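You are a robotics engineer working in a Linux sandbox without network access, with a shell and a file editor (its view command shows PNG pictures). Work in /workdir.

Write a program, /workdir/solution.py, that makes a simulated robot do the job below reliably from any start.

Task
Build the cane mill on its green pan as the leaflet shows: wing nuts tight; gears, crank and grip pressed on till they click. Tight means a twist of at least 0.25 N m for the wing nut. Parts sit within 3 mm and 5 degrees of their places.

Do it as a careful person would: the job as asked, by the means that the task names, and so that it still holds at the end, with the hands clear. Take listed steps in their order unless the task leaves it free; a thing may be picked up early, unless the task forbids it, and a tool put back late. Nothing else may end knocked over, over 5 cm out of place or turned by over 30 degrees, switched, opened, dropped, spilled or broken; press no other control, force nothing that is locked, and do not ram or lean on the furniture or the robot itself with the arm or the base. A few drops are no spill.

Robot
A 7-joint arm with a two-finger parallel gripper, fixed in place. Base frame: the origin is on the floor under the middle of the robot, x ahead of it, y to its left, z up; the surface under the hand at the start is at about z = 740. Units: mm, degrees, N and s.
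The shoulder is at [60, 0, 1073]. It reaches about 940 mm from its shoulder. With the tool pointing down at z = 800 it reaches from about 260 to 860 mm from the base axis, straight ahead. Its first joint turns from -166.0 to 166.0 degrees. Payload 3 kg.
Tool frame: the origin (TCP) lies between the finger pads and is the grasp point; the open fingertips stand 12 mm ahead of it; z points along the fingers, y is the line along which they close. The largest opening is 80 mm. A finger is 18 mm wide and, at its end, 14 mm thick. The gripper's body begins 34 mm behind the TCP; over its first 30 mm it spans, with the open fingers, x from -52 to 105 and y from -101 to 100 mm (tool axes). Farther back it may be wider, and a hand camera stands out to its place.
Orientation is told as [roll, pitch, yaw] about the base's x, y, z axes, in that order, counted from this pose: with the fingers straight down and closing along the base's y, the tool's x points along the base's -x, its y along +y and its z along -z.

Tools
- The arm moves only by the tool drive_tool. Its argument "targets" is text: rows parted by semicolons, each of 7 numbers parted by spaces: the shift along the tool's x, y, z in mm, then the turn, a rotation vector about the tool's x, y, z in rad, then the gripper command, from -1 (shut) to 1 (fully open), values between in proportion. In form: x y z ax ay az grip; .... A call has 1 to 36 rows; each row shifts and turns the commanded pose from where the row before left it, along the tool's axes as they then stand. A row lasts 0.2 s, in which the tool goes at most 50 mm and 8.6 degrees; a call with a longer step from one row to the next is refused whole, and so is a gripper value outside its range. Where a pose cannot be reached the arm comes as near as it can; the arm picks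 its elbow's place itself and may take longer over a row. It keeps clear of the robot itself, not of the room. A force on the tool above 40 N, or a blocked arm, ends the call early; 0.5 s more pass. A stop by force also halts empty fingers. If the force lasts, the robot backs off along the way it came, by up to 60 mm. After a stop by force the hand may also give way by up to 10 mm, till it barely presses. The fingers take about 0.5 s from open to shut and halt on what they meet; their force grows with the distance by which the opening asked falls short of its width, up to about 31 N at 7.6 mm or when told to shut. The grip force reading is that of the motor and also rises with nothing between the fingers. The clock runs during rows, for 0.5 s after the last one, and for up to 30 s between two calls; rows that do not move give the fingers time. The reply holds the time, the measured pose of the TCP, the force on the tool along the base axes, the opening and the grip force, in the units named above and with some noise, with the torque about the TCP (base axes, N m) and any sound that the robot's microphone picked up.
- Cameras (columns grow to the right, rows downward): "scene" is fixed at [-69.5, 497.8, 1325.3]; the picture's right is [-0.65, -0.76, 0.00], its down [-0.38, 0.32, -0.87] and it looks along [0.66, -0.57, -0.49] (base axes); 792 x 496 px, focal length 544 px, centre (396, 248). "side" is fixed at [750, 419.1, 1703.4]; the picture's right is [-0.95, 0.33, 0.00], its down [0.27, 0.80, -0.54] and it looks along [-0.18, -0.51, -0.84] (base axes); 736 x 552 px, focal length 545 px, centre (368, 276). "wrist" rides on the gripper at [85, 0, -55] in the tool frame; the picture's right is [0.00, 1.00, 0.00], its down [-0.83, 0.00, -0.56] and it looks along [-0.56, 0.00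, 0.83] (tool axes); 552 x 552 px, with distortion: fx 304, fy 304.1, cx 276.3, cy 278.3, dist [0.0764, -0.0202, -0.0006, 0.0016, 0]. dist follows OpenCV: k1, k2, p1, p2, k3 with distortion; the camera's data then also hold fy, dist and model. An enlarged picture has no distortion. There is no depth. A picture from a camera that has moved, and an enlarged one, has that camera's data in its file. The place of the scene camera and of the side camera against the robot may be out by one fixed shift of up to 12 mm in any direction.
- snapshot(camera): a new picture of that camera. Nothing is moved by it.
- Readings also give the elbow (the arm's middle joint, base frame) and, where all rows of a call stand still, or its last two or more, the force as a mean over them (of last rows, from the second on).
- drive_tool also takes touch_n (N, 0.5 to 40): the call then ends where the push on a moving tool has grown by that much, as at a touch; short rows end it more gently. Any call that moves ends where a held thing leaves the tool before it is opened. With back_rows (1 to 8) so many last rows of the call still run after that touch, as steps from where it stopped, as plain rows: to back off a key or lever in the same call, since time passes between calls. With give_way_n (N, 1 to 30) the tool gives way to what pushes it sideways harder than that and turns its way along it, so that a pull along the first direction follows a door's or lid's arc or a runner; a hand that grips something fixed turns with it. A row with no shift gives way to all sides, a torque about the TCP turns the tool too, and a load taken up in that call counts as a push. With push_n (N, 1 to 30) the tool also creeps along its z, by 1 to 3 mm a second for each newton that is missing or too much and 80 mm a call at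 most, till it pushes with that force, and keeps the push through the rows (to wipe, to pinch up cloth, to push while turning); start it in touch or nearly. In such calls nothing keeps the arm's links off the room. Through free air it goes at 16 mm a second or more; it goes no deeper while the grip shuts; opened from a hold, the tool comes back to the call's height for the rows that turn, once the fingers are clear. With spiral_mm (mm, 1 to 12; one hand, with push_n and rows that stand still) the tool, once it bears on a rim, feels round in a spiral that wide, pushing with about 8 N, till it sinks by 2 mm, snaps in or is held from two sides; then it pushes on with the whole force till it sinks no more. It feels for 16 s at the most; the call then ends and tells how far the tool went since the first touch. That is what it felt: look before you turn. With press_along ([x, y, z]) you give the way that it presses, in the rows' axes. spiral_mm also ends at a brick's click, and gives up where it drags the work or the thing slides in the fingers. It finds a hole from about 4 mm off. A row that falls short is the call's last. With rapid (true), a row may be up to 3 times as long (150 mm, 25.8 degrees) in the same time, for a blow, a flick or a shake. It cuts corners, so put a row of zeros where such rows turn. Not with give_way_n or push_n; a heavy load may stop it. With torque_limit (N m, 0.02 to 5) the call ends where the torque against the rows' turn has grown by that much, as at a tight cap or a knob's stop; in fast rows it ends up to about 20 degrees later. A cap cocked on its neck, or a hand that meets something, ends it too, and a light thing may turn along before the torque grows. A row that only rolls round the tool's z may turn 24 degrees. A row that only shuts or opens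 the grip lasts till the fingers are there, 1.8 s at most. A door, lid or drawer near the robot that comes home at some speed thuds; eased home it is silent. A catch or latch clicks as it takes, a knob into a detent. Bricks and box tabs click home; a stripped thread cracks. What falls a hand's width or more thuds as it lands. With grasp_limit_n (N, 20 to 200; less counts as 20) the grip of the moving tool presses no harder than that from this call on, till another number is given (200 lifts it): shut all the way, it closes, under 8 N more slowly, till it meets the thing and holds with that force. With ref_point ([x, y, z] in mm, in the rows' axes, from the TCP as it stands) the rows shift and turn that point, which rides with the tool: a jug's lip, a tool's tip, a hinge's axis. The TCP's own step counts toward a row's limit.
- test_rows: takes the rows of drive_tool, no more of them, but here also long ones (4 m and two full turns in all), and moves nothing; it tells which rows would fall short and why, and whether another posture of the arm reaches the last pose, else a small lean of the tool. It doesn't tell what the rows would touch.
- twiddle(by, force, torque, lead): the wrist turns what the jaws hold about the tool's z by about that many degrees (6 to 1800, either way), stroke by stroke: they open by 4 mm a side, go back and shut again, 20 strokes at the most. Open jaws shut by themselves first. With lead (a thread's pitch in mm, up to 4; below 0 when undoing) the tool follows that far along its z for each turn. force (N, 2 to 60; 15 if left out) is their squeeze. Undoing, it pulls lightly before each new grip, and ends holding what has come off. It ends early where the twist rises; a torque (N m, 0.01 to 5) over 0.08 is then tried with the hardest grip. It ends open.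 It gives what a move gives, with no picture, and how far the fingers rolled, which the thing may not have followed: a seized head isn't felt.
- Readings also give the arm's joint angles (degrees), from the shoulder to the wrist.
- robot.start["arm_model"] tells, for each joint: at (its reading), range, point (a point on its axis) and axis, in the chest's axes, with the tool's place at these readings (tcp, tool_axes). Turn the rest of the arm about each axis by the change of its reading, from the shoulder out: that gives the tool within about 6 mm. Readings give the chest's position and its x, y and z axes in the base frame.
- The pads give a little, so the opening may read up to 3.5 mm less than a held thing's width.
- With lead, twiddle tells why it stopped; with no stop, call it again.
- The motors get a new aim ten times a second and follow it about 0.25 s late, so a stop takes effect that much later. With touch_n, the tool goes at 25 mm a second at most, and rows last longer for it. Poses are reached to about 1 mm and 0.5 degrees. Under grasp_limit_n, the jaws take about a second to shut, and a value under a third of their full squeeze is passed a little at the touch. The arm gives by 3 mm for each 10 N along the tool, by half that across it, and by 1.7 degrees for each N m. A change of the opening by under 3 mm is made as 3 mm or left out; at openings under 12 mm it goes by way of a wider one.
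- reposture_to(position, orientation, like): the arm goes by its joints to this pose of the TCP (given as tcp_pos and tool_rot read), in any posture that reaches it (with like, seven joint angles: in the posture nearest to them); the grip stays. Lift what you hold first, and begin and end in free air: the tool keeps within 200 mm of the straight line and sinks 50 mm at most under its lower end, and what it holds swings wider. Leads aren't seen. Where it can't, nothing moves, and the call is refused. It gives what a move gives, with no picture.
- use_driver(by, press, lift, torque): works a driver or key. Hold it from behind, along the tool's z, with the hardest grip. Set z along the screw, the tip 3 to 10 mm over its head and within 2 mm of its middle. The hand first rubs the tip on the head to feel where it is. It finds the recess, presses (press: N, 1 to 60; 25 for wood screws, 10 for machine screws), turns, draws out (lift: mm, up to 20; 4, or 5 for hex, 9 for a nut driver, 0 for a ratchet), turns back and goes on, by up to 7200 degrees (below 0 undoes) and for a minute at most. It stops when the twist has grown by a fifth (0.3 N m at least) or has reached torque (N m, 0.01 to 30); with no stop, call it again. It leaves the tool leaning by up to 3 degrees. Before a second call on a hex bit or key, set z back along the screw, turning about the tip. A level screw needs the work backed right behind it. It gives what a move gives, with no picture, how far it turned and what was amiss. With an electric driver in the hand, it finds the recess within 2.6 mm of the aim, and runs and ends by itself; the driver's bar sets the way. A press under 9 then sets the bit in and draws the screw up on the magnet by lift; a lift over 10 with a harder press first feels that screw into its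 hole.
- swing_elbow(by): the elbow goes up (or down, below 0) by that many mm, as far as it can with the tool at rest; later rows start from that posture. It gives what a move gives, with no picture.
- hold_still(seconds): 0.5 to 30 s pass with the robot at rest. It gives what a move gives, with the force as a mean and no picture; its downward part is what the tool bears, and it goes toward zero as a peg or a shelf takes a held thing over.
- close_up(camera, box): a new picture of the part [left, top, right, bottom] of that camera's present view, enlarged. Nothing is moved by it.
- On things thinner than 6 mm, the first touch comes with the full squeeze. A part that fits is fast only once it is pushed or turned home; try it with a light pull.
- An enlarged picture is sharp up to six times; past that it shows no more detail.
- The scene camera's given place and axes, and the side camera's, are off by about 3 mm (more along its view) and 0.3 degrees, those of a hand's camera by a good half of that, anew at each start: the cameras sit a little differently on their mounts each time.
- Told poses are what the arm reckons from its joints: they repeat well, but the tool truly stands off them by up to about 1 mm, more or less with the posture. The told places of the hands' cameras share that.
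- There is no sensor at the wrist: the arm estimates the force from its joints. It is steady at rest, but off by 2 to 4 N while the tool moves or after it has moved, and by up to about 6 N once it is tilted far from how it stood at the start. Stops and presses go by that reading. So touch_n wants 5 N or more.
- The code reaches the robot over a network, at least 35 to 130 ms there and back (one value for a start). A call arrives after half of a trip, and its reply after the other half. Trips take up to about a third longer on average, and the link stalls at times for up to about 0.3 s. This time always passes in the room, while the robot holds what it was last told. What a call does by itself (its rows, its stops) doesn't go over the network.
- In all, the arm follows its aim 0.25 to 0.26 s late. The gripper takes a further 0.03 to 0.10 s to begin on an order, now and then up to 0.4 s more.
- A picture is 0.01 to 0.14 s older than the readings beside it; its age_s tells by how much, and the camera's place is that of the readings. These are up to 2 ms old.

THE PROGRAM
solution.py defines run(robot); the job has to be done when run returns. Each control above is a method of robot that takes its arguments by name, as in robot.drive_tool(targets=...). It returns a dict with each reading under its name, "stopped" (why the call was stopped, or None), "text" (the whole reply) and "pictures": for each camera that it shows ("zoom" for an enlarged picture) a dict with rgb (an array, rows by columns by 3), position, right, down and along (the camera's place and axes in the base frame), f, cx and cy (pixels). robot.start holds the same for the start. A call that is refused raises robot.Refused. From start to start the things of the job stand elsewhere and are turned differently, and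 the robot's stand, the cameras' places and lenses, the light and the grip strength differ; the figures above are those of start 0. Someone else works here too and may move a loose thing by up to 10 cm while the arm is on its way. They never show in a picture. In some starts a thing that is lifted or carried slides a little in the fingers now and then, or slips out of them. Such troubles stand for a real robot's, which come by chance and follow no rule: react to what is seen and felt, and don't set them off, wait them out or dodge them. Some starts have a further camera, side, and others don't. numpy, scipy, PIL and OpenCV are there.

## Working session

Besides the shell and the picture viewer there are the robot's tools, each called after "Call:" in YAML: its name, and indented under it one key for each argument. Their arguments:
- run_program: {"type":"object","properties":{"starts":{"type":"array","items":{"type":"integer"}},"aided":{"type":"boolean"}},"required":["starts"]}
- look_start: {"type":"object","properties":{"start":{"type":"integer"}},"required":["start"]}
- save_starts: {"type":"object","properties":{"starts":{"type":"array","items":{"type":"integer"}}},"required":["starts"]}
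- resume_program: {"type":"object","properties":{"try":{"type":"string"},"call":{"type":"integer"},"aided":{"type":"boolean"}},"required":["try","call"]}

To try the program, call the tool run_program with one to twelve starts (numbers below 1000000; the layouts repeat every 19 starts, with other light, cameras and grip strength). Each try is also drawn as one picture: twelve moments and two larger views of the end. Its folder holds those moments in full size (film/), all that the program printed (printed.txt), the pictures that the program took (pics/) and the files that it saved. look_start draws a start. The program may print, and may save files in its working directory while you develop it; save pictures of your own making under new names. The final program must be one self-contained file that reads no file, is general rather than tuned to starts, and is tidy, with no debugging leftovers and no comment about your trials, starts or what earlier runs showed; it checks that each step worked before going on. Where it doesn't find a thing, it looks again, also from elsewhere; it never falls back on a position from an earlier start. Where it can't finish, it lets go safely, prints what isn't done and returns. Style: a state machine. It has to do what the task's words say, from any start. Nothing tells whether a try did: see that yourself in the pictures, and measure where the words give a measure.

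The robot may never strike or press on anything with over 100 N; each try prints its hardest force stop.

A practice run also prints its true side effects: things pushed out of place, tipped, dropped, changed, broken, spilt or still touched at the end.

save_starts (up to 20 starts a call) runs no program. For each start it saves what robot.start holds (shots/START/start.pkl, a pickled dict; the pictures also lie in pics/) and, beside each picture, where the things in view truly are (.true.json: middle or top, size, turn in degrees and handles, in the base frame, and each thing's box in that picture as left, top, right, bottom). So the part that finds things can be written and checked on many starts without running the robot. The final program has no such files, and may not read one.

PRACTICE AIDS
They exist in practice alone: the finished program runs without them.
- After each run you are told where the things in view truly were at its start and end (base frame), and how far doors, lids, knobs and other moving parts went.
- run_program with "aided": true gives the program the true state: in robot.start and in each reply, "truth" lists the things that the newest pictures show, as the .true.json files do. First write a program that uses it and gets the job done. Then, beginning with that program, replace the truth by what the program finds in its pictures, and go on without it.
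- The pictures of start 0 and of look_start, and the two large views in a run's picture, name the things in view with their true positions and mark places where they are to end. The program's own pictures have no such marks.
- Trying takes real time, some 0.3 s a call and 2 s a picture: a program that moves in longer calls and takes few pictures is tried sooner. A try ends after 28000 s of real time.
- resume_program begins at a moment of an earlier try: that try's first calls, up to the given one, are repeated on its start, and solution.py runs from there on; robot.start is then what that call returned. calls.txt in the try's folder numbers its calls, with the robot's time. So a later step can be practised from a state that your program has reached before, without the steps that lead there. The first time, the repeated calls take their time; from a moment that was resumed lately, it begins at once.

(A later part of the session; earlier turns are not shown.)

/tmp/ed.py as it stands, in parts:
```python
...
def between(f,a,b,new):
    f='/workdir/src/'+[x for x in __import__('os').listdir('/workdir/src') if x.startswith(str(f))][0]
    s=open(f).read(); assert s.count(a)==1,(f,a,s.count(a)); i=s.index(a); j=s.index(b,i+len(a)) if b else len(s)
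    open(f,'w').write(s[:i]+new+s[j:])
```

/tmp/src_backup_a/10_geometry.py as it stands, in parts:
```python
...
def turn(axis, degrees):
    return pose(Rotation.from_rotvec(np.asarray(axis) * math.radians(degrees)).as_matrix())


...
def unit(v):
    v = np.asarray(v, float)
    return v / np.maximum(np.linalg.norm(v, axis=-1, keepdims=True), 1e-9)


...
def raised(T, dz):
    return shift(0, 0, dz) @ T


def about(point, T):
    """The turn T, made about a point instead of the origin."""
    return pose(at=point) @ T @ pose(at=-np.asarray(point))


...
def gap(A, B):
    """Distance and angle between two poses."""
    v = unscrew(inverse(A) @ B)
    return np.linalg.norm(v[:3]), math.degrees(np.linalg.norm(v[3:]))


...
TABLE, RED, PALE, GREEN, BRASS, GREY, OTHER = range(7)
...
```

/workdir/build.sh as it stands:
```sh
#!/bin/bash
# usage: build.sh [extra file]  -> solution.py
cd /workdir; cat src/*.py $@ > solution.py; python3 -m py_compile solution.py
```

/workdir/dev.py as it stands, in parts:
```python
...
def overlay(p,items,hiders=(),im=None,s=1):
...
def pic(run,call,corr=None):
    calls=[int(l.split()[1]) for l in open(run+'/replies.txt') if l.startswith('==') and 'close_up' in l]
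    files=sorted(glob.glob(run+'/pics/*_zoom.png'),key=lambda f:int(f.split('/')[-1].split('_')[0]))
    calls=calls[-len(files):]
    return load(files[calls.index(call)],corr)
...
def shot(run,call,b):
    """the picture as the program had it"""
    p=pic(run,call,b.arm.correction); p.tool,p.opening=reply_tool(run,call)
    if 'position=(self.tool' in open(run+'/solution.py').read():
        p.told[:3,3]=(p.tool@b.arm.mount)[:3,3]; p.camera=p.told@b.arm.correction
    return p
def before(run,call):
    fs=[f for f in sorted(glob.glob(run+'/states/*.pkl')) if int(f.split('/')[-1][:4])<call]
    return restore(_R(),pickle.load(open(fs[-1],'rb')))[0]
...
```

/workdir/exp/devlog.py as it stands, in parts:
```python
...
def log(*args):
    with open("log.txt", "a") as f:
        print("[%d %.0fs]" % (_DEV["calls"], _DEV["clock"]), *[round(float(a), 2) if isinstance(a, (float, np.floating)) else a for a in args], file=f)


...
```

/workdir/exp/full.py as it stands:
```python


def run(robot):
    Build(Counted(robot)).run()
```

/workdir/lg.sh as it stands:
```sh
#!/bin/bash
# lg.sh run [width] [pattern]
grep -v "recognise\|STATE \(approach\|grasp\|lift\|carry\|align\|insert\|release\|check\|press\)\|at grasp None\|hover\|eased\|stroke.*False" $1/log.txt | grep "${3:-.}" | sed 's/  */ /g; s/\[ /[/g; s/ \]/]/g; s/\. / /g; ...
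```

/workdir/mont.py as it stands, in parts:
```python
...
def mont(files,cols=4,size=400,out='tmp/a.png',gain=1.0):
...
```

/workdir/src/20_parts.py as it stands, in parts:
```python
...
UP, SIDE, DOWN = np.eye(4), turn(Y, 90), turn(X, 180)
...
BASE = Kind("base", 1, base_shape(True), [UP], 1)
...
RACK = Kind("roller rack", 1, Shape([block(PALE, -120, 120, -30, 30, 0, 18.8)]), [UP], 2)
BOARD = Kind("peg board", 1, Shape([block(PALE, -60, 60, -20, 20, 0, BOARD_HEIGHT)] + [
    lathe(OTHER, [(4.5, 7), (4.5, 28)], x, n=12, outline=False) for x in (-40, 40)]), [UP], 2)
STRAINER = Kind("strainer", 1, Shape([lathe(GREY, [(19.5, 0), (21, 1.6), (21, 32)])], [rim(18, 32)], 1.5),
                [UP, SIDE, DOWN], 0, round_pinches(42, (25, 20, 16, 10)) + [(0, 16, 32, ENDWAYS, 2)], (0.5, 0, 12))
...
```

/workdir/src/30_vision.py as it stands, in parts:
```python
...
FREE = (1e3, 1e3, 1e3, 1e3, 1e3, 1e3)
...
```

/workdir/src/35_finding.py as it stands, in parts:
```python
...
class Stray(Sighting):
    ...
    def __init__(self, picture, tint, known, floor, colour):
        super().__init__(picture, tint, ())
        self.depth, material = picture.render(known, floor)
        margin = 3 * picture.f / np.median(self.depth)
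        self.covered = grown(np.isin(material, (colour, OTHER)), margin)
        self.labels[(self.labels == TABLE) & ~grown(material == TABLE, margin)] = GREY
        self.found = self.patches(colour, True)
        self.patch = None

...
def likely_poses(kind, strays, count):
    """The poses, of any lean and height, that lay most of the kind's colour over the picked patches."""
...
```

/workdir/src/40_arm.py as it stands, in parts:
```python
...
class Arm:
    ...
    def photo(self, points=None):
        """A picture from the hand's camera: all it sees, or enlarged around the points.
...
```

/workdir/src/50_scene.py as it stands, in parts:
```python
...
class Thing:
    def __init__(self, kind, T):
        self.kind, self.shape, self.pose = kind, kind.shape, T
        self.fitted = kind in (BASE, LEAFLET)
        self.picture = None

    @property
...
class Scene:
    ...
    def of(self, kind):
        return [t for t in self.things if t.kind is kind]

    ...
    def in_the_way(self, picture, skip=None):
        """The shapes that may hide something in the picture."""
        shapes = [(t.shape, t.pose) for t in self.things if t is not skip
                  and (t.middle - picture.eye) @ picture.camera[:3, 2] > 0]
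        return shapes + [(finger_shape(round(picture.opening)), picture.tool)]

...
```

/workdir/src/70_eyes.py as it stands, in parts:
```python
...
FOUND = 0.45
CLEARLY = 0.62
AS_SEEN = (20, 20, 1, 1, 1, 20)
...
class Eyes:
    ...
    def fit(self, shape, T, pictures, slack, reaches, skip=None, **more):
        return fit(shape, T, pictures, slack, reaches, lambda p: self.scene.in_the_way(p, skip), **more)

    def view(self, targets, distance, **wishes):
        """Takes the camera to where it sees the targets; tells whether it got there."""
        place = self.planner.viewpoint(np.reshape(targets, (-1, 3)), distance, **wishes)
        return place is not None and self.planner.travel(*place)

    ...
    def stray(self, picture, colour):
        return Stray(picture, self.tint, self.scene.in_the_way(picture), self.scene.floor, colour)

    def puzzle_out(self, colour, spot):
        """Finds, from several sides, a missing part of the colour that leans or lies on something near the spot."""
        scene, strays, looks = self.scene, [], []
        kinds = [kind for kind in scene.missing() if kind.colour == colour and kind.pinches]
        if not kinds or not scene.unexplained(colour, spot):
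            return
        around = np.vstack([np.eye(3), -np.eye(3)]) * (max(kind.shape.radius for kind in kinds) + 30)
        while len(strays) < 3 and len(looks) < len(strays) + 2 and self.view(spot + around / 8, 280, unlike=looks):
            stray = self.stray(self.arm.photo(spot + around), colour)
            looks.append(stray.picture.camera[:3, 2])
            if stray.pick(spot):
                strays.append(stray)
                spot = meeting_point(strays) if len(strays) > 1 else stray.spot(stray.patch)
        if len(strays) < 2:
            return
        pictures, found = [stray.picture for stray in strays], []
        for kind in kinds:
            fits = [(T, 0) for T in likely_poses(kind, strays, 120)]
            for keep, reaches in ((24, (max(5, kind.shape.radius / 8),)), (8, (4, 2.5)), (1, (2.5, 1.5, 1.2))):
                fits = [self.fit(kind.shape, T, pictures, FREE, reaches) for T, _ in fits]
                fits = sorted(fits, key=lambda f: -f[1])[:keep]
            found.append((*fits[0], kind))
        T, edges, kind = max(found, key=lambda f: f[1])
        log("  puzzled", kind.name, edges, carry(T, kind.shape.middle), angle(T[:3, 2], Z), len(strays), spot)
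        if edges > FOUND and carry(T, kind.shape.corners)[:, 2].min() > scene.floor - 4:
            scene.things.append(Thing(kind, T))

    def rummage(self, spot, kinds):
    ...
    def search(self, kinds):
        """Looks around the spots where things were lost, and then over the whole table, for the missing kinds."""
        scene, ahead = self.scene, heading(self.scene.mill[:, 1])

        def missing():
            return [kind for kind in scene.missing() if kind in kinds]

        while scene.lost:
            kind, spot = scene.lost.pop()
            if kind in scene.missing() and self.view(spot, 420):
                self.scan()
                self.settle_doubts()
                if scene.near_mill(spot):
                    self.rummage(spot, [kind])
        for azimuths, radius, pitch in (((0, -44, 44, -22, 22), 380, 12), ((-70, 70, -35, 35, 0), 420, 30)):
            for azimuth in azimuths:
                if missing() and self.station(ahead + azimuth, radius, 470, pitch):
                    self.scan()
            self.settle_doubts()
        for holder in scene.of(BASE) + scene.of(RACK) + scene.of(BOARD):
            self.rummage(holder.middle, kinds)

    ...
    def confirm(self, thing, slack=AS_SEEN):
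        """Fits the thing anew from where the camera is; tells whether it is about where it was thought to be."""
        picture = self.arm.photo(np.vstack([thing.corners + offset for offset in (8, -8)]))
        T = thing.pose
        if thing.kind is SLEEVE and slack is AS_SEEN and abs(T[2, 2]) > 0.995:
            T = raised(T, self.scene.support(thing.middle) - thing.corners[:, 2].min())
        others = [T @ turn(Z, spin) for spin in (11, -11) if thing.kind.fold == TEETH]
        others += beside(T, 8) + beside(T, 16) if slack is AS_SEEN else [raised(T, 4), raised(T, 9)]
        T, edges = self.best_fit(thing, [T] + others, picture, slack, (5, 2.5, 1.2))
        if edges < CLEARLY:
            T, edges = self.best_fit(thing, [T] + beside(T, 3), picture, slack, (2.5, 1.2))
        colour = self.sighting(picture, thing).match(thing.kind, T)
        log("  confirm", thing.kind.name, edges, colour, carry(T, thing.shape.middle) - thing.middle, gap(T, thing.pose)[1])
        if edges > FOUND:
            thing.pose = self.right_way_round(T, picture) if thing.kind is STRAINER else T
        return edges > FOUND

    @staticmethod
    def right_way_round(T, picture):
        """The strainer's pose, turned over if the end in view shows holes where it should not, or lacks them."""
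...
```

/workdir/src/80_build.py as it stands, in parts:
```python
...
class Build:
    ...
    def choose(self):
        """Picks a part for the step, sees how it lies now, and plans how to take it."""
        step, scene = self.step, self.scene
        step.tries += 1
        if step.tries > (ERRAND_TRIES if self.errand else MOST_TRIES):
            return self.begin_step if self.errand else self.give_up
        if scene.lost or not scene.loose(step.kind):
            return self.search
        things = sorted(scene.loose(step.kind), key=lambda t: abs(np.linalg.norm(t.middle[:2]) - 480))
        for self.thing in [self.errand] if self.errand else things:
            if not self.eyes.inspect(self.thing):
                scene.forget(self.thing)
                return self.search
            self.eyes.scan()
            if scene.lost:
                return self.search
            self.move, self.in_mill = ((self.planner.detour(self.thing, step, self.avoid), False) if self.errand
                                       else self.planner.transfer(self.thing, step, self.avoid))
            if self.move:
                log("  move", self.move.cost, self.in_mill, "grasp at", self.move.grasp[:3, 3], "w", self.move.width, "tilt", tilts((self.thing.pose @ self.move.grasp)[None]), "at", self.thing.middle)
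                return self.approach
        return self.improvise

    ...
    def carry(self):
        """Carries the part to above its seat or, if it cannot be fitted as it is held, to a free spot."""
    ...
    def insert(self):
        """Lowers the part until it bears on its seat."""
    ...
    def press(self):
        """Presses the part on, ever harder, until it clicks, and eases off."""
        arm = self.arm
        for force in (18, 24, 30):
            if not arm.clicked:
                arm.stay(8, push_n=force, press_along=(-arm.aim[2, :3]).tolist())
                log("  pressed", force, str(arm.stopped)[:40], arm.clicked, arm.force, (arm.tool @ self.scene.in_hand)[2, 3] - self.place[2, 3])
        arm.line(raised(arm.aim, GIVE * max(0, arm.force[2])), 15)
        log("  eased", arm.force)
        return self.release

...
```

```bash
cd /workdir; ./lg.sh runs/026_start12 130 | grep -v posture | awk -F'[][]' '$2>=735 && $2<=900'; echo; ./lg.sh runs/026_start9 130 | grep -v posture | awk -F'[][]' '$2>=584 && $2<=625'; grep -B1 "passed its limit" runs/026_start9/replies.txt runs/025_start7/replies.txt | cut -c1-200
```

```text
[735] move 7.66 False grasp at [0 3 25.4] w 30 tilt [8.4] at [739.5 -268 751.4]
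[738] confirm crank 0.87 0.94 [1.4 1.8 -0.7] 0.85
[741] width 29.3 30 42.9 [-2.4 0.3 0.4]
[743] held 0.92 [0 0 0.8] [-0.1 -0.1 0.6]
[745] carried False False tilt [31.1] 0.0 stopped in row 18: the held thing left the tool; the commanded pose is now the measured 
[745] recover crank
[745] LOST stopped in row 18: the held thing left the tool; the commanded pose is now the measured one 0.0 [486.9 -382.1 838.8]
[747] search crank
[751] missing []
[751] choose crank
[753] confirm crank 0.81 0.95 [0.6 -0.7 0.2] 0.13
[754] move 7.36 True grasp at [0 2.1 27.1] w 30 tilt [45.1] at [517.4 -360.1 751.8]
[758] confirm crank 0.86 0.92 [0.5 0.9 -1] 0.88
[760] at grasp stopped in row 10: the force on the tool changed by as much as was asked; the commanded pose now lies on the row's 
[761] width 29.5 30 43.2 [0.6 -1 0.3]
[763] held 0.92 [-0.3 0 -0.9] [-0.5 -0.3 -0.8]
[766] carried False True tilt [42.2] 19.6 stopped in row 1: the held thing left the tool; the commanded pose is now the measured o
[766] recover crank
[766] LOST stopped in row 1: the held thing left the tool; the commanded pose is now the measured one 19.6 [468.7 -139.9 897.2]
[768] search crank
[771] doubt 3 [470.1 -122.1 754.2]
[775] missing []
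[775] choose crank
[778] confirm crank 0.55 0.93 [1 0.3 -0.1] 0.45
[779] move 1.37 True grasp at [0 -0.4 28] w 30 tilt [7.1] at [485.7 -118.6 760.1]
[785] confirm crank 0.24 0.47 [0.8 3.8 0] 0.4
[785] choose crank
[787] confirm crank 0.52 0.94 [-0.5 0.5 -0.2] 0.58
[788] move 1.41 True grasp at [0 -0.4 28] w 30 tilt [6.8] at [485.1 -118.2 759.9]
[791] confirm crank 0.32 0.37 [0.5 -0.1 0.2] 1.77
[791] choose crank
[794] confirm crank 0.52 0.94 [-0.3 -0.6 -0.1] 0.74
[795] move 2.65 True grasp at [0.4 0 18] w 30 tilt [7.2] at [484.8 -118.8 759.8]
[798] confirm crank 0.42 0.67 [2.3 0.9 0.1] 0.45
[798] choose crank
[800] confirm crank 0.54 0.93 [0.9 0.4 0.2] 0.55
[801] move 3.19 True grasp at [0 1.1 27.8] w 30 tilt [23.5] at [485.6 -118.4 759.9]
[805] confirm crank 0.56 0.89 [0 2.2 0] 0.72
[808] at grasp stopped in row 2: the force on the tool changed by as much as was asked; the commanded pose now lies on the row's l
[810] choose crank
[813] confirm crank 0.52 0.93 [-0.3 -2.3 -0.2] 0.54
[814] move 3.29 True grasp at [0.4 0 18] w 30 tilt [7.2] at [485.4 -118.5 759.7]
[818] confirm crank 0.51 0.95 [1.2 1.1 0.5] 0.79
[821] at grasp stopped in row 3: the force on the tool changed by as much as was asked; the commanded pose now lies on the row's l
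[823] choose crank
[825] confirm crank 0.52 0.94 [-6 -1.8 -0.2] 0.32
[826] move 3.62 True grasp at [0 0 25] w 30 tilt [1] at [480.6 -119.2 760]
[829] confirm crank 0.28 0.3 [0.8 -0.9 0] 1.74
[829] choose crank
[832] confirm crank 0.57 0.94 [-0.2 -0.6 -0.2] 0.43
[833] move 4.21 True grasp at [0 -0.8 27.9] w 30 tilt [13.8] at [480.3 -119.7 759.7]
[836] confirm crank 0.24 0.08 [2 1 -0.1] 1.99
[836] choose crank
[839] confirm crank 0.52 0.93 [0.5 1 0] 0.4
[840] move 5.08 True grasp at [0 -1.1 27.8] w 30 tilt [21.3] at [480.8 -118.7 759.8]
[843] confirm crank 0.5 0.92 [0.9 -3.9 0.1] 2.84
[846] at grasp stopped in row 2: the force on the tool changed by as much as was asked; the commanded pose now lies on the row's l
[848] choose crank
[851] confirm crank 0.55 0.94 [-1.9 2.1 0.1] 1.38
[852] move 5.38 True grasp at [0 0 18] w 30 tilt [1.6] at [479.8 -120.5 760]
[855] confirm crank 0.47 0.89 [7.6 2.7 0] 1.3
[855] choose crank
[857] confirm crank 0.55 0.95 [-6.9 -1.5 0] 0.22
[858] move 5.47 True grasp at [0 0 18] w 30 tilt [1.9] at [480.4 -119.4 759.9]
[861] confirm crank 0.45 0.89 [7 1.5 0] 0.36
[861] choose crank
[863] confirm crank 0.55 0.95 [-7.6 -1.2 0.1] 0.1
[864] move 5.52 True grasp at [1.1 0 17.8] w 30 tilt [21.8] at [479.8 -119.1 760]
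[867] confirm crank 0.51 0.84 [1.8 -0.1 0.3] 0.5
[870] width 29.9 30 42.8 [-1.3 -1 1.4]
[872] held 0.92 [-2.4 -0.6 17.2] [0 -13.7 -0.7]
[876] carried True True tilt [36.1] 29.9 None
[877] held 0.9 [-0.2 -0.2 -0.2] [0 0.3 0.1]
[882] held 0.9 [-0.2 0 0.1] [0 0 -0.1]
[882] inserted None 0.1 1.91 0.1 [-2.2 -0.1 6.9] [-0.2 0.6 0.1] []
[883] pressed 18 None False [-3.7 1 14] 1.81
[884] pressed 24 None True [-5.5 1 22.7] 0.61
[888] confirm crank 0.93 0.0 [-0.8 -0.8 0.5] 0.29
[888] check True 1.02 0.7 0.27 True
[888] begin_step crank
[888] locate_seat grip
[890] confirm crank 0.82 0.0 [0.2 0.2 -0.9] 0.6
[890] shaft [0.6 0]
[890] choose grip
[893] confirm grip 0.91 1.0 [-0.2 -1.7 -0.2] 0.06
[894] move 8.47 False grasp at [-2.9 0 48.2] w 29.5 tilt [17.1] at [627 -546.6 753.3]
[897] confirm grip 0.85 0.99 [-0.1 -0.3 0.2] 0.1
[900] width 27.7 29.5 42.4 [-0.7 1 1.2]

[587] confirm crank 0.75 0.93 [-0.6 0.1 -0.2] 0.15
[588] move 11.67 False grasp at [-1.8 2.4 11] w 22 tilt [34.4] at [286.3 -114.3 751.9]
[591] confirm crank 0.83 0.93 [0.1 0.1 -0.4] 0.34
[594] width 22.0 22 38.0 [0.2 -1.8 -0.3]
[596] held 0.93 [0 -1.3 -0.6] [-0.1 0.1 -0.4]
[598] carried True False tilt [53.2] 22.0 None
[598] set_down crank
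[599] held 0.88 [0 -0.1 0.1] [0 0 -0.2]
[601] set down stopped in row 5: 0.73 [-3 -4.1 -3.3]
[601] leave crank
[603] choose crank
[606] confirm crank 0.11 -0.14 [15.3 9.2 0] 2.68
[609] confirm crank 0.11 -0.49 [-1.2 -10.2 0] 4.06
[609] search crank
[612] missing []
[612] choose crank
[614] confirm crank 0.8 0.86 [0 0.2 -0.1] 0.15
[615] move 1.01 True grasp at [0 0 28] w 30 tilt [0.2] at [446.6 -299.2 760.2]
[619] confirm crank 0.91 0.9 [0.2 -1.9 -0.8] 0.96
[622] width 29.7 30 37.9 [0.6 -0.9 3]
[624] held 0.93 [-0.3 0.2 0.3] [0.4 -0.1 0]
runs/026_start9/replies.txt-stops so far: 1, the hardest at 40 N
runs/026_start9/replies.txt:stopped in row 3: the force on the tool passed its limit at 40 N (the readings are from after the stop); the commanded pose is now the measured one
--
runs/025_start7/replies.txt-stops so far: 1, the hardest at 40 N
runs/025_start7/replies.txt:stopped in row 5: the force on the tool passed its limit at 40 N (the readings are from after the stop); the commanded pose is now the measured one
```

```bash
cd /workdir; for r in runs/026_start9 runs/025_start7; do n=$(grep -B16 "passed its limit" $r/replies.txt | grep "^== " | tail -1 | cut -d' ' -f2); echo $r $n; grep -B16 "passed its limit" $r/replies.txt | grep "^== \|contact_force\|tcp_pos" | cut -c1-150; ./lg.sh $r 130 | grep -v posture | awk -F'[][]' -v n=$n '$2>=n-9 && $2<=n+6'; done; ./lg.sh runs/026_start4 130 | grep -v posture | awk -F'[][]' '$2>=700'; grep -n "confirm steel gear 0.0" -B6 runs/026_start12/log.txt | cut -c1-170; ./lg.sh runs/026_start4 130 | grep -v posture | awk -F'[][]' '$2>=88 && $2<=95'
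```

```text
runs/026_start9 543
== 543 drive_tool {'push_n': 30, 'press_along': [-0.0, -0.0017453283658983088, 0.9999984769132876]} 8 
tcp_pos: [582.9, 54.7, 919.3]
contact_force: [-1.9, -1.7, -1.3]
[534] carried True True tilt [0.1] 23.9 None
[535] held 0.87 [0.1 0.1 0.1] [-0.2 0 -0.3]
[540] held 0.88 [0.2 0 0] [0 0.1 0]
[540] inserted stopped in row 9: 0.48 1.39 0.18 [-1.2 -1.2 0.6] [0.1 -0.1 0.2] []
[541] pressed 18 None False [-6.6 -1.9 16.8] 1.2
[542] pressed 24 None False [-8.5 -2.2 20.9] 1.0
[543] pressed 30 stopped in row 3: the force on the tool True [-1.9 -1.7 -1.3] -0.71
[547] confirm steel gear 0.88 0.0 [-1.5 0.3 0.3] 0.6
[547] check True 1.51 0.29 0.03 True
[547] begin_step steel gear
[547] locate_seat steel gear
[549] confirm brass gear 0.77 0.0 [-0.2 0.3 0.2] 0.14
runs/025_start7 499
== 499 drive_tool {'push_n': 30, 'press_along': [-0.11667073709933316, 0.0034668125333701897, 0.9931645988030164]} 8 
tcp_pos: [584.0, -0.0, 930.0]
contact_force: [-0.6, 0.5, -0.5]
[490] carried True True tilt [7.1] 24.8 None
[491] held 0.9 [-0.2 2 0.5] [0.1 -0.3 0.1]
[496] held 0.9 [-0.1 0.3 -1] [0.7 0.3 0.1]
[496] inserted stopped in row 15: 0.53 0.82 0.72 [-0.5 0.5 0.5] [-0.2 0.1 0.1] []
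[497] pressed 18 None False [-3.7 0.7 16.7] 0.52
[498] pressed 24 None False [-6.7 0.6 20.7] -0.38
[499] pressed 30 stopped in row 5: the force on the tool True [-0.6 0.5 -0.5] -5.08
[503] confirm brass gear 0.87 0.0 [0 0.1 0.2] 0.37
[503] check True 0.12 0.16 0.37 True
[503] begin_step brass gear
[503] locate_seat steel gear
[505] confirm brass gear 0.79 0.0 [0 0.1 0.1] 0.52
[702] width 27.8 29.5 34.1 [-1 3.7 3.2]
[704] held 0.88 [0.3 0.1 0.5] [0.6 -1.3 0.8]
[710] carried True True tilt [51.4] 27.8 None
[711] held 0.86 [0.3 0 0] [0.2 -0.1 0.4]
[716] held 0.85 [-0.9 1.2 -0.1] [0.1 -3.3 0.3]
[716] inserted stopped in row 10: 3.69 9.52 3.26 [0.6 3.8 -0.8] [-0.1 0.1 0.3] []
[716] free_part grip
[718] held 0.88 [-0.1 0.3 -0.1] [-0.1 -1 0]
[723] held 0.86 [-0.4 0.3 0.2] [-0.1 -2 0]
[723] inserted stopped in row 5: 0.37 28.09 1.92 [-0.1 0.6 -0.2] [0.1 0.2 0.1] []
[723] free_part grip
[724] spiral stopped in row 8: it sank and bears again, or is held from two sides; the commanded pose is now the measured one
[726] held 0.88 [0.6 -1 0.1] [0.3 1.8 0.1]
[726] inserted None 3.26 -0.07 1.01 [-0.3 2.6 7.2] [0.1 0.3 0.2] []
[727] pressed 18 None True [1.1 2.7 16.4] -1.47
[732] confirm grip 0.91 0.9 [1.3 2.8 -1] 1.5
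[732] check True 3.51 -1.04 0.88 True
[732] begin_step grip
[732] finish grip
436-[653 1004s] STATE approach steel gear
437-[656 1011s]   confirm steel gear 0.88 0.92 [0.5 0.5 0.4] 0.31
438-[656 1011s] STATE grasp steel gear
439-[658 1015s]   at grasp None [0.1 1.2 0.9] [-2.1 -0.3  0.6]
440-[659 1016s]   width 0.0 26 30.1 [-2.  -0.2  0.5]
441-[661 1019s] STATE choose steel gear
442:[663 1024s]   confirm steel gear 0.0 0.0 [0. 0. 0.] 0.0
443:[665 1026s]   confirm steel gear 0.0 0.0 [0. 0. 0.] 0.0
[90] calibrated [-0.8 1.6 -0.7 -0.2 -0.4 -0.5] [631.6 99.3 739.6]
[90] begin_step 
[90] locate_seat strainer
[90] choose strainer
[90] search strainer
[90] missing []
[90] choose strainer
[94] confirm strainer 0.9 0.91 [-0.8 -0.5 0.3] 0.07
[94] holes 0.4 1.0
[95] move 0.2 True grasp at [0 0 28] w 42 tilt [0.1] at [408.7 294.4 755.8]
```

```bash
cd /workdir; cat > /tmp/e4.py <<'E'
import sys; sys.path.insert(0,'/tmp'); from ed import *
sub(80,'for force in (18, 24, 30):','for force in (18, 23, 27, 30):')
sub(35,'np.isin(material, (colour, OTHER))','np.isin(material, (colour, GREY, OTHER))')
sub(70,'scene.of(BASE) + scene.of(RACK) + scene.of(BOARD)','scene.of(BOARD) + scene.of(RACK) + scene.of(BASE)')
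between(70,'''        pictures, found = [stray.picture''','''        log("  puzzled"''','''        pictures = [stray.picture for stray in strays]
        T, edges, kind = max(((*self.fit_freely(kind.shape, likely_poses(kind, strays, 120), pictures), kind)
                              for kind in kinds), key=lambda found: found[1])
''')
sub(70,'''        if edges > FOUND and carry(T, kind.shape.corners)[:, 2].min() > scene.floor - 4:
            scene.things.append(Thing(kind, T))
''','''        if edges > FOUND + 0.05:
            scene.things.append(Thing(kind, T))

    def fit_freely(self, shape, guesses, pictures, skip=None):
        """The best fit, of any lean and at any height above the table, that the guesses lead to."""
        fits = [(T, 0.0) for T in guesses]
        for keep, reaches in ((24, (max(5, shape.radius / 8),)), (8, (4, 2.5)), (1, (2.5, 1.5, 1.2))):
            fits = [self.fit(shape, T, pictures, FREE, reaches, skip) for T, _ in fits]
            fits = [(T, edges * (carry(T, shape.corners)[:, 2].min() > self.scene.floor - 2 * reaches[-1])) for T, edges in fits]
            fits = sorted(fits, key=lambda found: -found[1])[:keep]
        return fits[0]

    def scrutinise(self, thing):
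        """Fits a loose thing from three sides, as it may lean on something."""
        pictures = []
        while len(pictures) < 3 and self.view(thing.marks, 190 + thing.shape.radius, skip=thing,
                                              unlike=[picture.camera[:3, 2] for picture in pictures]):
            pictures.append(self.arm.photo(np.vstack([thing.corners + offset for offset in (15, -15)])))
        if len(pictures) < 2:
            return
        leans = [turn(axis, lean) for axis in (X, Y, unit(X + Y), unit(X - Y)) for lean in (-24, -12, 12, 24)]
        guesses = [raised(about(thing.middle, lean) @ thing.pose, up) for lean in leans + [UP] for up in (0, 8, 18)]
        level = self.fit(thing.shape, thing.pose, pictures, AS_SEEN, (5, 2.5, 1.2), thing)
        free = self.fit_freely(thing.shape, guesses, pictures, thing)
        log("  scrutinised", thing.kind.name, level[1], free[1], gap(level[0], free[0]))
        T, edges = free if free[1] > level[1] + 0.04 else level
        if edges > FOUND:
            thing.pose = T
''')
sub(70,'''        if edges > FOUND:
            thing.pose = self.right_way_round(T, picture) if thing.kind is STRAINER else T
''','''        if edges > FOUND:
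            thing.pose = self.right_way_round(T, picture) if thing.kind is STRAINER else T
            thing.clear = edges > CLEARLY + 0.05
''')
sub(50,'''        self.picture = None
''','''        self.picture, self.clear = None, False
''')
sub(80,'''            if scene.lost:
                return self.search
            self.move,''','''            if scene.lost:
                return self.search
            if self.avoid or not self.thing.clear:
                self.eyes.scrutinise(self.thing)
            self.move,''')
E
python3 /tmp/e4.py; sed -i 's/puzzled\\|/puzzled\\|scrutin\\|/' /tmp/odd.sh; sed -i 's/| tr .\\n. .|./| sed "s\/; the commanded pose is now the measured one\/\/; s\/stopped in row [0-9]*: the held thing left the tool\/slip\/; s\/: the force on the tool changed.*\/\/" | grep -v "carried False.*slip" | tr "\\n" "|"/' /tmp/odd.sh; cat /tmp/odd.sh; ./build.sh exp/devlog.py exp/full.py
```

```text
#!/bin/bash
for r in "$@"; do echo "== $r  pops: $(grep -c 'heard.*pop' $r/replies.txt) snaps: $(grep -c 'heard.*snap' $r/replies.txt) thuds: $(grep -c 'heard.*thud' $r/replies.txt) tight: $(grep -c 'stroke.*True' $r/log.txt)"
/workdir/lg.sh $r 170 "LOST\|REFUSED\|FAULT\|no clear\|free_part\|spiral\|search\|tamp\|missing \[.[a-z]\|rescue\|left\|set_down\|doubt\|check False\|carried False\|dragged\|puzzled\|scrutin\|stray\|held 0.[0-5]\|confirm.*[a-z] 0.[0-4]\|at grasp stop\|calibrated\|give_up" | sed "s/; the commanded pose is now the measured one//; s/stopped in row [0-9]*: the held thing left the tool/slip/; s/: the force on the tool changed.*//" | grep -v "carried False.*slip" | tr "\n" "|" | sed 's/|/ | /g' | cut -c1-${W:-2500}; echo
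grep -B0 -A1 "^== " $r/replies.txt | grep -B1 "above 40\|blocked\|force on the tool" | grep -v "^--" | cut -c1-200 | head -8
done
```

Call:
run_program:
  starts: [13,15,16,17,18]
  aided: true

```text
start 13: the program ran to its end; ended at 1108 s after 695 calls; force stops 0; side effects: none; picture: runs/027_start13/film.png
truly, at the start (base frame, mm): side roller middle [817.0, 458.0, 810.0], turned -128.0 degrees; side roller middle [764.0, 403.0, 767.0], turned -90.0 degrees; drive roller middle [367.0, 283.0, 822.0], turned 29.0 degrees; spacer sleeve middle [469.0, 442.0, 796.0], turned -108.0 degrees; spacer sleeve middle [444.0, 366.0, 796.0], turned -108.0 degrees; mill bridge middle [615.0, -293.0, 750.0], turned -89.0 degrees; juice strainer middle [391.0, 107.0, 756.0], turned 113.0 degrees; wing nut middle [734.0, 271.0, 751.0], turned 15.0 degrees; wing nut middle [447.0, 534.0, 751.0], turned 148.0 degrees; brass gear middle [713.0, -134.0, 754.0], turned -176.0 degrees; steel gear middle [706.0, 98.0, 752.0], turned 21.0 degrees; steel gear middle [443.0, -224.0, 752.0], turned -32.0 degrees; mill crank middle [545.0, -304.0, 752.0], turned -87.0 degrees; crank grip middle [786.0, -206.0, 754.0], turned -175.0 degrees
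truly, at the end (base frame, mm): side roller middle [582.0, 44.0, 852.0], turned -8.0 degrees; side roller middle [582.0, 156.0, 852.0], turned 108.0 degrees; drive roller middle [582.0, 99.0, 865.0], turned -99.0 degrees; spacer sleeve middle [582.0, -25.0, 828.0], turned 75.0 degrees; spacer sleeve middle [582.0, 225.0, 828.0], turned 64.0 degrees; mill bridge middle [581.0, 100.0, 886.0], turned 90.0 degrees; juice strainer middle [511.0, 99.0, 786.0], turned 117.0 degrees; wing nut middle [582.0, -25.0, 907.0], turned 103.0 degrees; wing nut middle [582.0, 225.0, 907.0], turned -42.0 degrees; brass gear middle [581.0, 98.0, 911.0], turned -90.0 degrees; steel gear middle [582.0, 44.0, 910.0], turned 140.0 degrees; steel gear middle [582.0, 156.0, 910.0], turned -57.0 degrees; mill crank middle [582.0, 45.0, 946.0], turned -89.0 degrees; crank grip middle [583.0, -12.0, 966.0], turned -33.0 degrees
Done.

start 15: the program ran to its end; ended at 932 s after 635 calls; force stops 0; side effects: none; picture: runs/027_start15/film.png
truly, at the start (base frame, mm): side roller middle [846.0, 211.0, 810.0], turned -157.0 degrees; side roller middle [729.0, 60.0, 810.0], turned -12.0 degrees; drive roller middle [411.0, 124.0, 822.0], turned -108.0 degrees; spacer sleeve middle [500.0, 275.0, 796.0], turned -84.0 degrees; spacer sleeve middle [509.0, 196.0, 796.0], turned -84.0 degrees; mill bridge middle [716.0, -413.0, 750.0], turned -80.0 degrees; juice strainer middle [348.0, -95.0, 756.0], turned 100.0 degrees; wing nut middle [768.0, 129.0, 751.0], turned -176.0 degrees; wing nut middle [686.0, -25.0, 751.0], turned -112.0 degrees; brass gear middle [405.0, -273.0, 754.0], turned 54.0 degrees; steel gear middle [449.0, -448.0, 752.0], turned -55.0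 degrees; steel gear middle [584.0, -492.0, 752.0], turned 149.0 degrees; mill crank middle [589.0, -339.0, 752.0], turned 107.0 degrees; crank grip middle [400.0, -559.0, 754.0], turned 155.0 degrees
truly, at the end (base frame, mm): side roller middle [582.0, -156.0, 852.0], turned -30.0 degrees; side roller middle [582.0, -44.0, 852.0], turned 98.0 degrees; drive roller middle [582.0, -100.0, 865.0], turned -132.0 degrees; spacer sleeve middle [582.0, -226.0, 828.0], turned 98.0 degrees; spacer sleeve middle [582.0, 24.0, 828.0], turned 167.0 degrees; mill bridge middle [582.0, -100.0, 886.0], turned -90.0 degrees; juice strainer middle [511.0, -100.0, 786.0], turned 115.0 degrees; wing nut middle [582.0, -225.0, 907.0], turned -124.0 degrees; wing nut middle [582.0, 25.0, 907.0], turned -125.0 degrees; brass gear middle [583.0, -101.0, 911.0], turned 40.0 degrees; steel gear middle [582.0, -44.0, 910.0], turned 107.0 degrees; steel gear middle [582.0, -155.0, 910.0], turned 107.0 degrees; mill crank middle [583.0, -155.0, 947.0], turned -90.0 degrees; crank grip middle [583.0, -212.0, 966.0], turned -75.0 degrees
Done.

start 16: the program ran to its end; ended at 1012 s after 706 calls; force stops 0; side effects: none; picture: runs/027_start16/film.png
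truly, at the start (base frame, mm): side roller middle [123.0, 685.0, 810.0], turned -62.0 degrees; side roller middle [201.0, 633.0, 810.0], turned 25.0 degrees; drive roller middle [449.0, 732.0, 822.0], turned 81.0 degrees; spacer sleeve middle [187.0, 754.0, 796.0], turned -47.0 degrees; spacer sleeve middle [242.0, 696.0, 796.0], turned -47.0 degrees; mill bridge middle [749.0, 373.0, 750.0], turned -40.0 degrees; juice strainer middle [223.0, 465.0, 756.0], turned 91.0 degrees; wing nut middle [241.0, 550.0, 751.0], turned -150.0 degrees; wing nut middle [60.0, 780.0, 751.0], turned 4.0 degrees; brass gear middle [742.0, 192.0, 754.0], turned 114.0 degrees; steel gear middle [293.0, 397.0, 752.0], turned 87.0 degrees; steel gear middle [600.0, 99.0, 752.0], turned -6.0 degrees; mill crank middle [551.0, 613.0, 752.0], turned 160.0 degrees; crank grip middle [434.0, 215.0, 754.0], turned 5.0 degrees
truly, at the end (base frame, mm): side roller middle [522.0, 443.0, 852.0], turned 145.0 degrees; side roller middle [443.0, 522.0, 852.0], turned -20.0 degrees; drive roller middle [482.0, 482.0, 865.0], turned -110.0 degrees; spacer sleeve middle [570.0, 394.0, 828.0], turned 53.0 degrees; spacer sleeve middle [393.0, 570.0, 828.0], turned 118.0 degrees; mill bridge middle [482.0, 483.0, 886.0], turned -45.0 degrees; juice strainer middle [431.0, 433.0, 786.0], turned 27.0 degrees; wing nut middle [394.0, 571.0, 907.0], turned 120.0 degrees; wing nut middle [570.0, 394.0, 907.0], turned -63.0 degrees; brass gear middle [483.0, 483.0, 911.0], turned 87.0 degrees; steel gear middle [443.0, 523.0, 910.0], turned 86.0 degrees; steel gear middle [522.0, 444.0, 910.0], turned 86.0 degrees; mill crank middle [521.0, 444.0, 947.0], turned -45.0 degrees; crank grip middle [561.0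, 404.0, 967.0], turned -27.0 degrees
Done.

start 17: the program ran to its end; ended at 1139 s after 730 calls; force stops 0; side effects: none; picture: runs/027_start17/film.png
truly, at the start (base frame, mm): side roller middle [874.0, 324.0, 767.0], turned 90.0 degrees; side roller middle [759.0, 301.0, 767.0], turned 54.0 degrees; drive roller middle [355.0, 130.0, 822.0], turned -97.0 degrees; spacer sleeve middle [516.0, 329.0, 796.0], turned -82.0 degrees; spacer sleeve middle [527.0, 250.0, 796.0], turned -82.0 degrees; mill bridge middle [651.0, -435.0, 750.0], turned -48.0 degrees; juice strainer middle [438.0, 349.0, 756.0], turned -64.0 degrees; wing nut middle [504.0, 468.0, 751.0], turned 138.0 degrees; wing nut middle [715.0, 194.0, 751.0], turned -12.0 degrees; brass gear middle [473.0, -438.0, 754.0], turned -36.0 degrees; steel gear middle [434.0, 66.0, 752.0], turned -179.0 degrees; steel gear middle [678.0, 77.0, 752.0], turned -116.0 degrees; mill crank middle [393.0, -143.0, 752.0], turned 144.0 degrees; crank grip middle [624.0, -223.0, 754.0], turned -111.0 degrees
truly, at the end (base frame, mm): side roller middle [582.0, -56.0, 852.0], turned 165.0 degrees; side roller middle [582.0, 56.0, 852.0], turned 42.0 degrees; drive roller middle [582.0, 0.0, 865.0], turned -135.0 degrees; spacer sleeve middle [582.0, -125.0, 828.0], turned -19.0 degrees; spacer sleeve middle [582.0, 125.0, 828.0], turned -134.0 degrees; mill bridge middle [582.0, 0.0, 886.0], turned 90.0 degrees; juice strainer middle [511.0, 0.0, 786.0], turned -116.0 degrees; wing nut middle [582.0, 125.0, 907.0], turned 66.0 degrees; wing nut middle [582.0, -125.0, 907.0], turned 89.0 degrees; brass gear middle [582.0, 0.0, 911.0], turned 108.0 degrees; steel gear middle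 [582.0, 56.0, 910.0], turned -123.0 degrees; steel gear middle [582.0, -56.0, 910.0], turned -156.0 degrees; mill crank middle [582.0, -54.0, 947.0], turned -89.0 degrees; crank grip middle [583.0, -111.0, 967.0], turned -29.0 degrees
Done.

start 18: the program ran to its end; ended at 1166 s after 758 calls; force stops 0; side effects: none; picture: runs/027_start18/film.png
truly, at the start (base frame, mm): side roller middle [769.0, 212.0, 767.0], turned -72.0 degrees; side roller middle [732.0, 274.0, 810.0], turned -6.0 degrees; drive roller middle [550.0, 31.0, 822.0], turned 28.0 degrees; spacer sleeve middle [553.0, 221.0, 796.0], turned -79.0 degrees; spacer sleeve middle [568.0, 142.0, 796.0], turned -79.0 degrees; mill bridge middle [724.0, -458.0, 750.0], turned -108.0 degrees; juice strainer middle [458.0, 186.0, 756.0], turned 114.0 degrees; wing nut middle [418.0, -248.0, 751.0], turned 146.0 degrees; wing nut middle [409.0, -79.0, 751.0], turned -30.0 degrees; brass gear middle [354.0, -384.0, 754.0], turned 164.0 degrees; steel gear middle [711.0, -196.0, 752.0], turned 92.0 degrees; steel gear middle [499.0, -586.0, 752.0], turned -119.0 degrees; mill crank middle [597.0, -472.0, 752.0], turned 94.0 degrees; crank grip middle [388.0, -601.0, 754.0], turned 31.0 degrees; peg board middle [560.0, 182.0, 754.0], turned -79.0 degrees
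truly, at the end (base frame, mm): side roller middle [582.0, -256.0, 852.0], turned -71.0 degrees; side roller middle [582.0, -144.0, 852.0], turned -17.0 degrees; drive roller middle [582.0, -200.0, 865.0], turned -54.0 degrees; spacer sleeve middle [582.0, -325.0, 828.0], turned 95.0 degrees; spacer sleeve middle [582.0, -75.0, 828.0], turned -104.0 degrees; mill bridge middle [581.0, -200.0, 886.0], turned 90.0 degrees; juice strainer middle [512.0, -201.0, 786.0], turned 101.0 degrees; wing nut middle [582.0, -75.0, 907.0], turned 168.0 degrees; wing nut middle [582.0, -325.0, 907.0], turned 120.0 degrees; brass gear middle [582.0, -201.0, 911.0], turned 45.0 degrees; steel gear middle [582.0, -144.0, 910.0], turned 41.0 degrees; steel gear middle [581.0, -256.0, 910.0], turned 170.0 degrees; mill crank middle [582.0, -255.0, 947.0], turned -89.0 degrees; crank grip middle [582.0, -312.0, 966.0], turned -93.0 degrees; peg board middle [560.0, 182.0, 754.0], turned -79.0 degrees
Done.
```

```bash
cd /workdir; W=1500 /tmp/odd.sh runs/027_start*
```

```text
== runs/027_start13  pops: 0 snaps: 5 thuds: 0 tight: 2
[44] calibrated [-1.9 -0.9 -0.6 0.2 2.9 -0.1] [580.5 99.1 738.8] | [95] confirm side roller 0.49 0.85 [-2.6 4.9 -0.3] 0.16 | [102] scrutinised side roller 0.33 0.33 (np.float64(3.2395062466284195), 22.564588801652988) | [115] scrutinised side roller 0.43 0.46 (np.float64(0.2303257145861803), 2.2665404591814773) | [129] set_down side roller | [145] scrutinised side roller 0.49 0.5 (np.float64(0.17573811541660653), 6.567496110701387) | [387] confirm wing nut 0.4 0.73 [1.4 3.3 0] 0.04 | [411] free_part wing nut | [660] set_down grip | 

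== runs/027_start15  pops: 0 snaps: 5 thuds: 0 tight: 2
[39] doubt 1 [685.2 -286.8 755] | [55] calibrated [0.9 1.5 2.9 1.2 -1.4 -0.1] [581.6 -99.8 739.5] | 

== runs/027_start16  pops: 0 snaps: 5 thuds: 1 tight: 2
[56] doubt 2 [252.8 678.1 755] | [74] calibrated [-0.3 -0.7 -0.9 -0.1 -0.7 -0.7] [482.3 482.5 740.2] | [239] LOST slip 0.0 [748.9 373.2 785.2] | [241] search bridge | [573] confirm steel gear 0.03 -0.03 [1.4 -18.8 0] 5.54 | [575] confirm steel gear 0.04 -0.06 [2.3 -19.6 0] 8.01 | [575] search steel gear | [587] scrutinised steel gear 0.79 0.79 (np.float64(0.07104317540103336), 0.04932828872678829) | [631] set_down crank | [639] confirm crank 0.05 -0.73 [-1 1.2 0] 0.99 | [641] confirm crank 0.08 -0.59 [-1.8 -1 0] 0.32 | [641] search crank | 

== runs/027_start17  pops: 0 snaps: 5 thuds: 0 tight: 2
[50] calibrated [-0.8 1.5 -0.2 0.1 -1.7 0] [582.1 0 739.7] | [111] scrutinised side roller 0.55 0.57 (np.float64(0.5244423871283684), 13.572451727166735) | [119] no clear route -1.71 | [149] scrutinised side roller 0.6 0.61 (np.float64(0.11272455761278391), 8.249131522760065) | [162] set_down side roller | [177] scrutinised side roller 0.54 0.55 (np.float64(0.13507111176240877), 8.596142939812205) | [578] confirm steel gear 0.27 0.02 [-15.7 -4.8 0.1] 0.6 | [583] confirm steel gear 0.22 0.01 [-17.6 -5.3 0] 0.28 | [588] confirm steel gear 0.25 0.01 [-16 -4.4 0] 0.16 | [588] search steel gear | [601] scrutinised steel gear 0.83 0.83 (np.float64(0.03573261533071756), 0.06741622813059726) | [642] set_down crank | [694] set_down grip | 

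== runs/027_start18  pops: 0 snaps: 5 thuds: 0 tight: 2
[44] doubt 1 [527.6 -16.4 755] | [47] doubt 5 [594.4 -400 755] | [64] calibrated [0.5 1.3 2.6 0.1 -4.3 -0.2] [582.2 -199.9 739.5] | [75] confirm strainer 0.0 0.0 [0 0 0] 0.0 | [79] confirm strainer 0.0 0.0 [0 0 0] 0.0 | [81] confirm strainer 0.0 0.0 [0 0 0] 0.0 | [81] search strainer | [86] doubt 5 [457.1 99.7 754.5] | [101] scrutinised strainer 0.79 0.8 (np.float64(0.14539366096131656), 3.295635980750907) | [195] scrutinised side roller 0.51 0.53 (np.float64(0.17132310845991536), 1.5096188559844101) | [304] free_part bridge | [311] free_part bridge | [312] spiral None | [615] LOST slip 0.0 [375.5 -429.3 788.1] | [617] search steel gear | [635] LOST slip 0.0 [421.6 -278.3 788.7] | [637] search steel gear | [688] set_down crank | 
```

View /workdir/runs/027_start16/film.png

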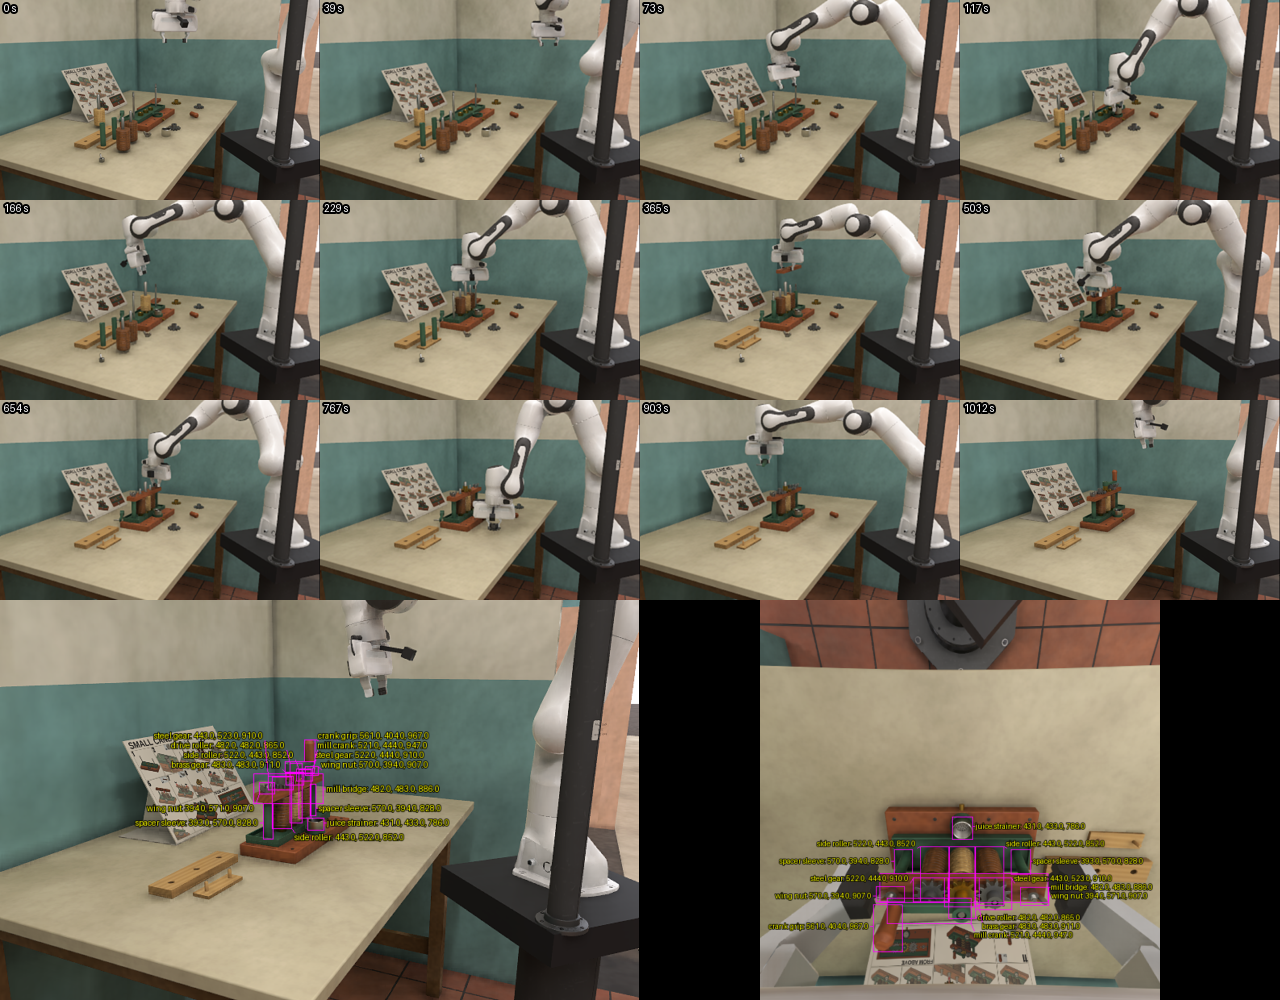

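```bash
cd /workdir; cat > /tmp/l1.py <<'E'
import sys; sys.path.insert(0,'/tmp'); from c import *
ims=[]
for run,lo,hi in (('runs/027_start13',94,116),('runs/027_start17',103,112)):
    calls=[int(l.split()[1]) for l in open(run+'/replies.txt') if l.startswith('==') and 'close_up' in l and lo<int(l.split()[1])<hi and '[0, 0, 552' not in l]
    b=before(run,hi+3); th=b.thing
    for c in calls[:7]:
        p=shot(run,c,b); H=b.scene.in_the_way(p,th)
        T,e=fit(th.shape,th.pose,[p],AS_SEEN,(2.5,1.2),lambda p:H)
        im=overlay(p,[(th.shape,T)],H); cv2.putText(im,'%d %.2f'%(c,e),(5,30),0,1,(0,0,255),2); ims.append(im)
mont(ims[:12],4,470)
E
python3 /tmp/l1.py
```

```text
(no output)
```

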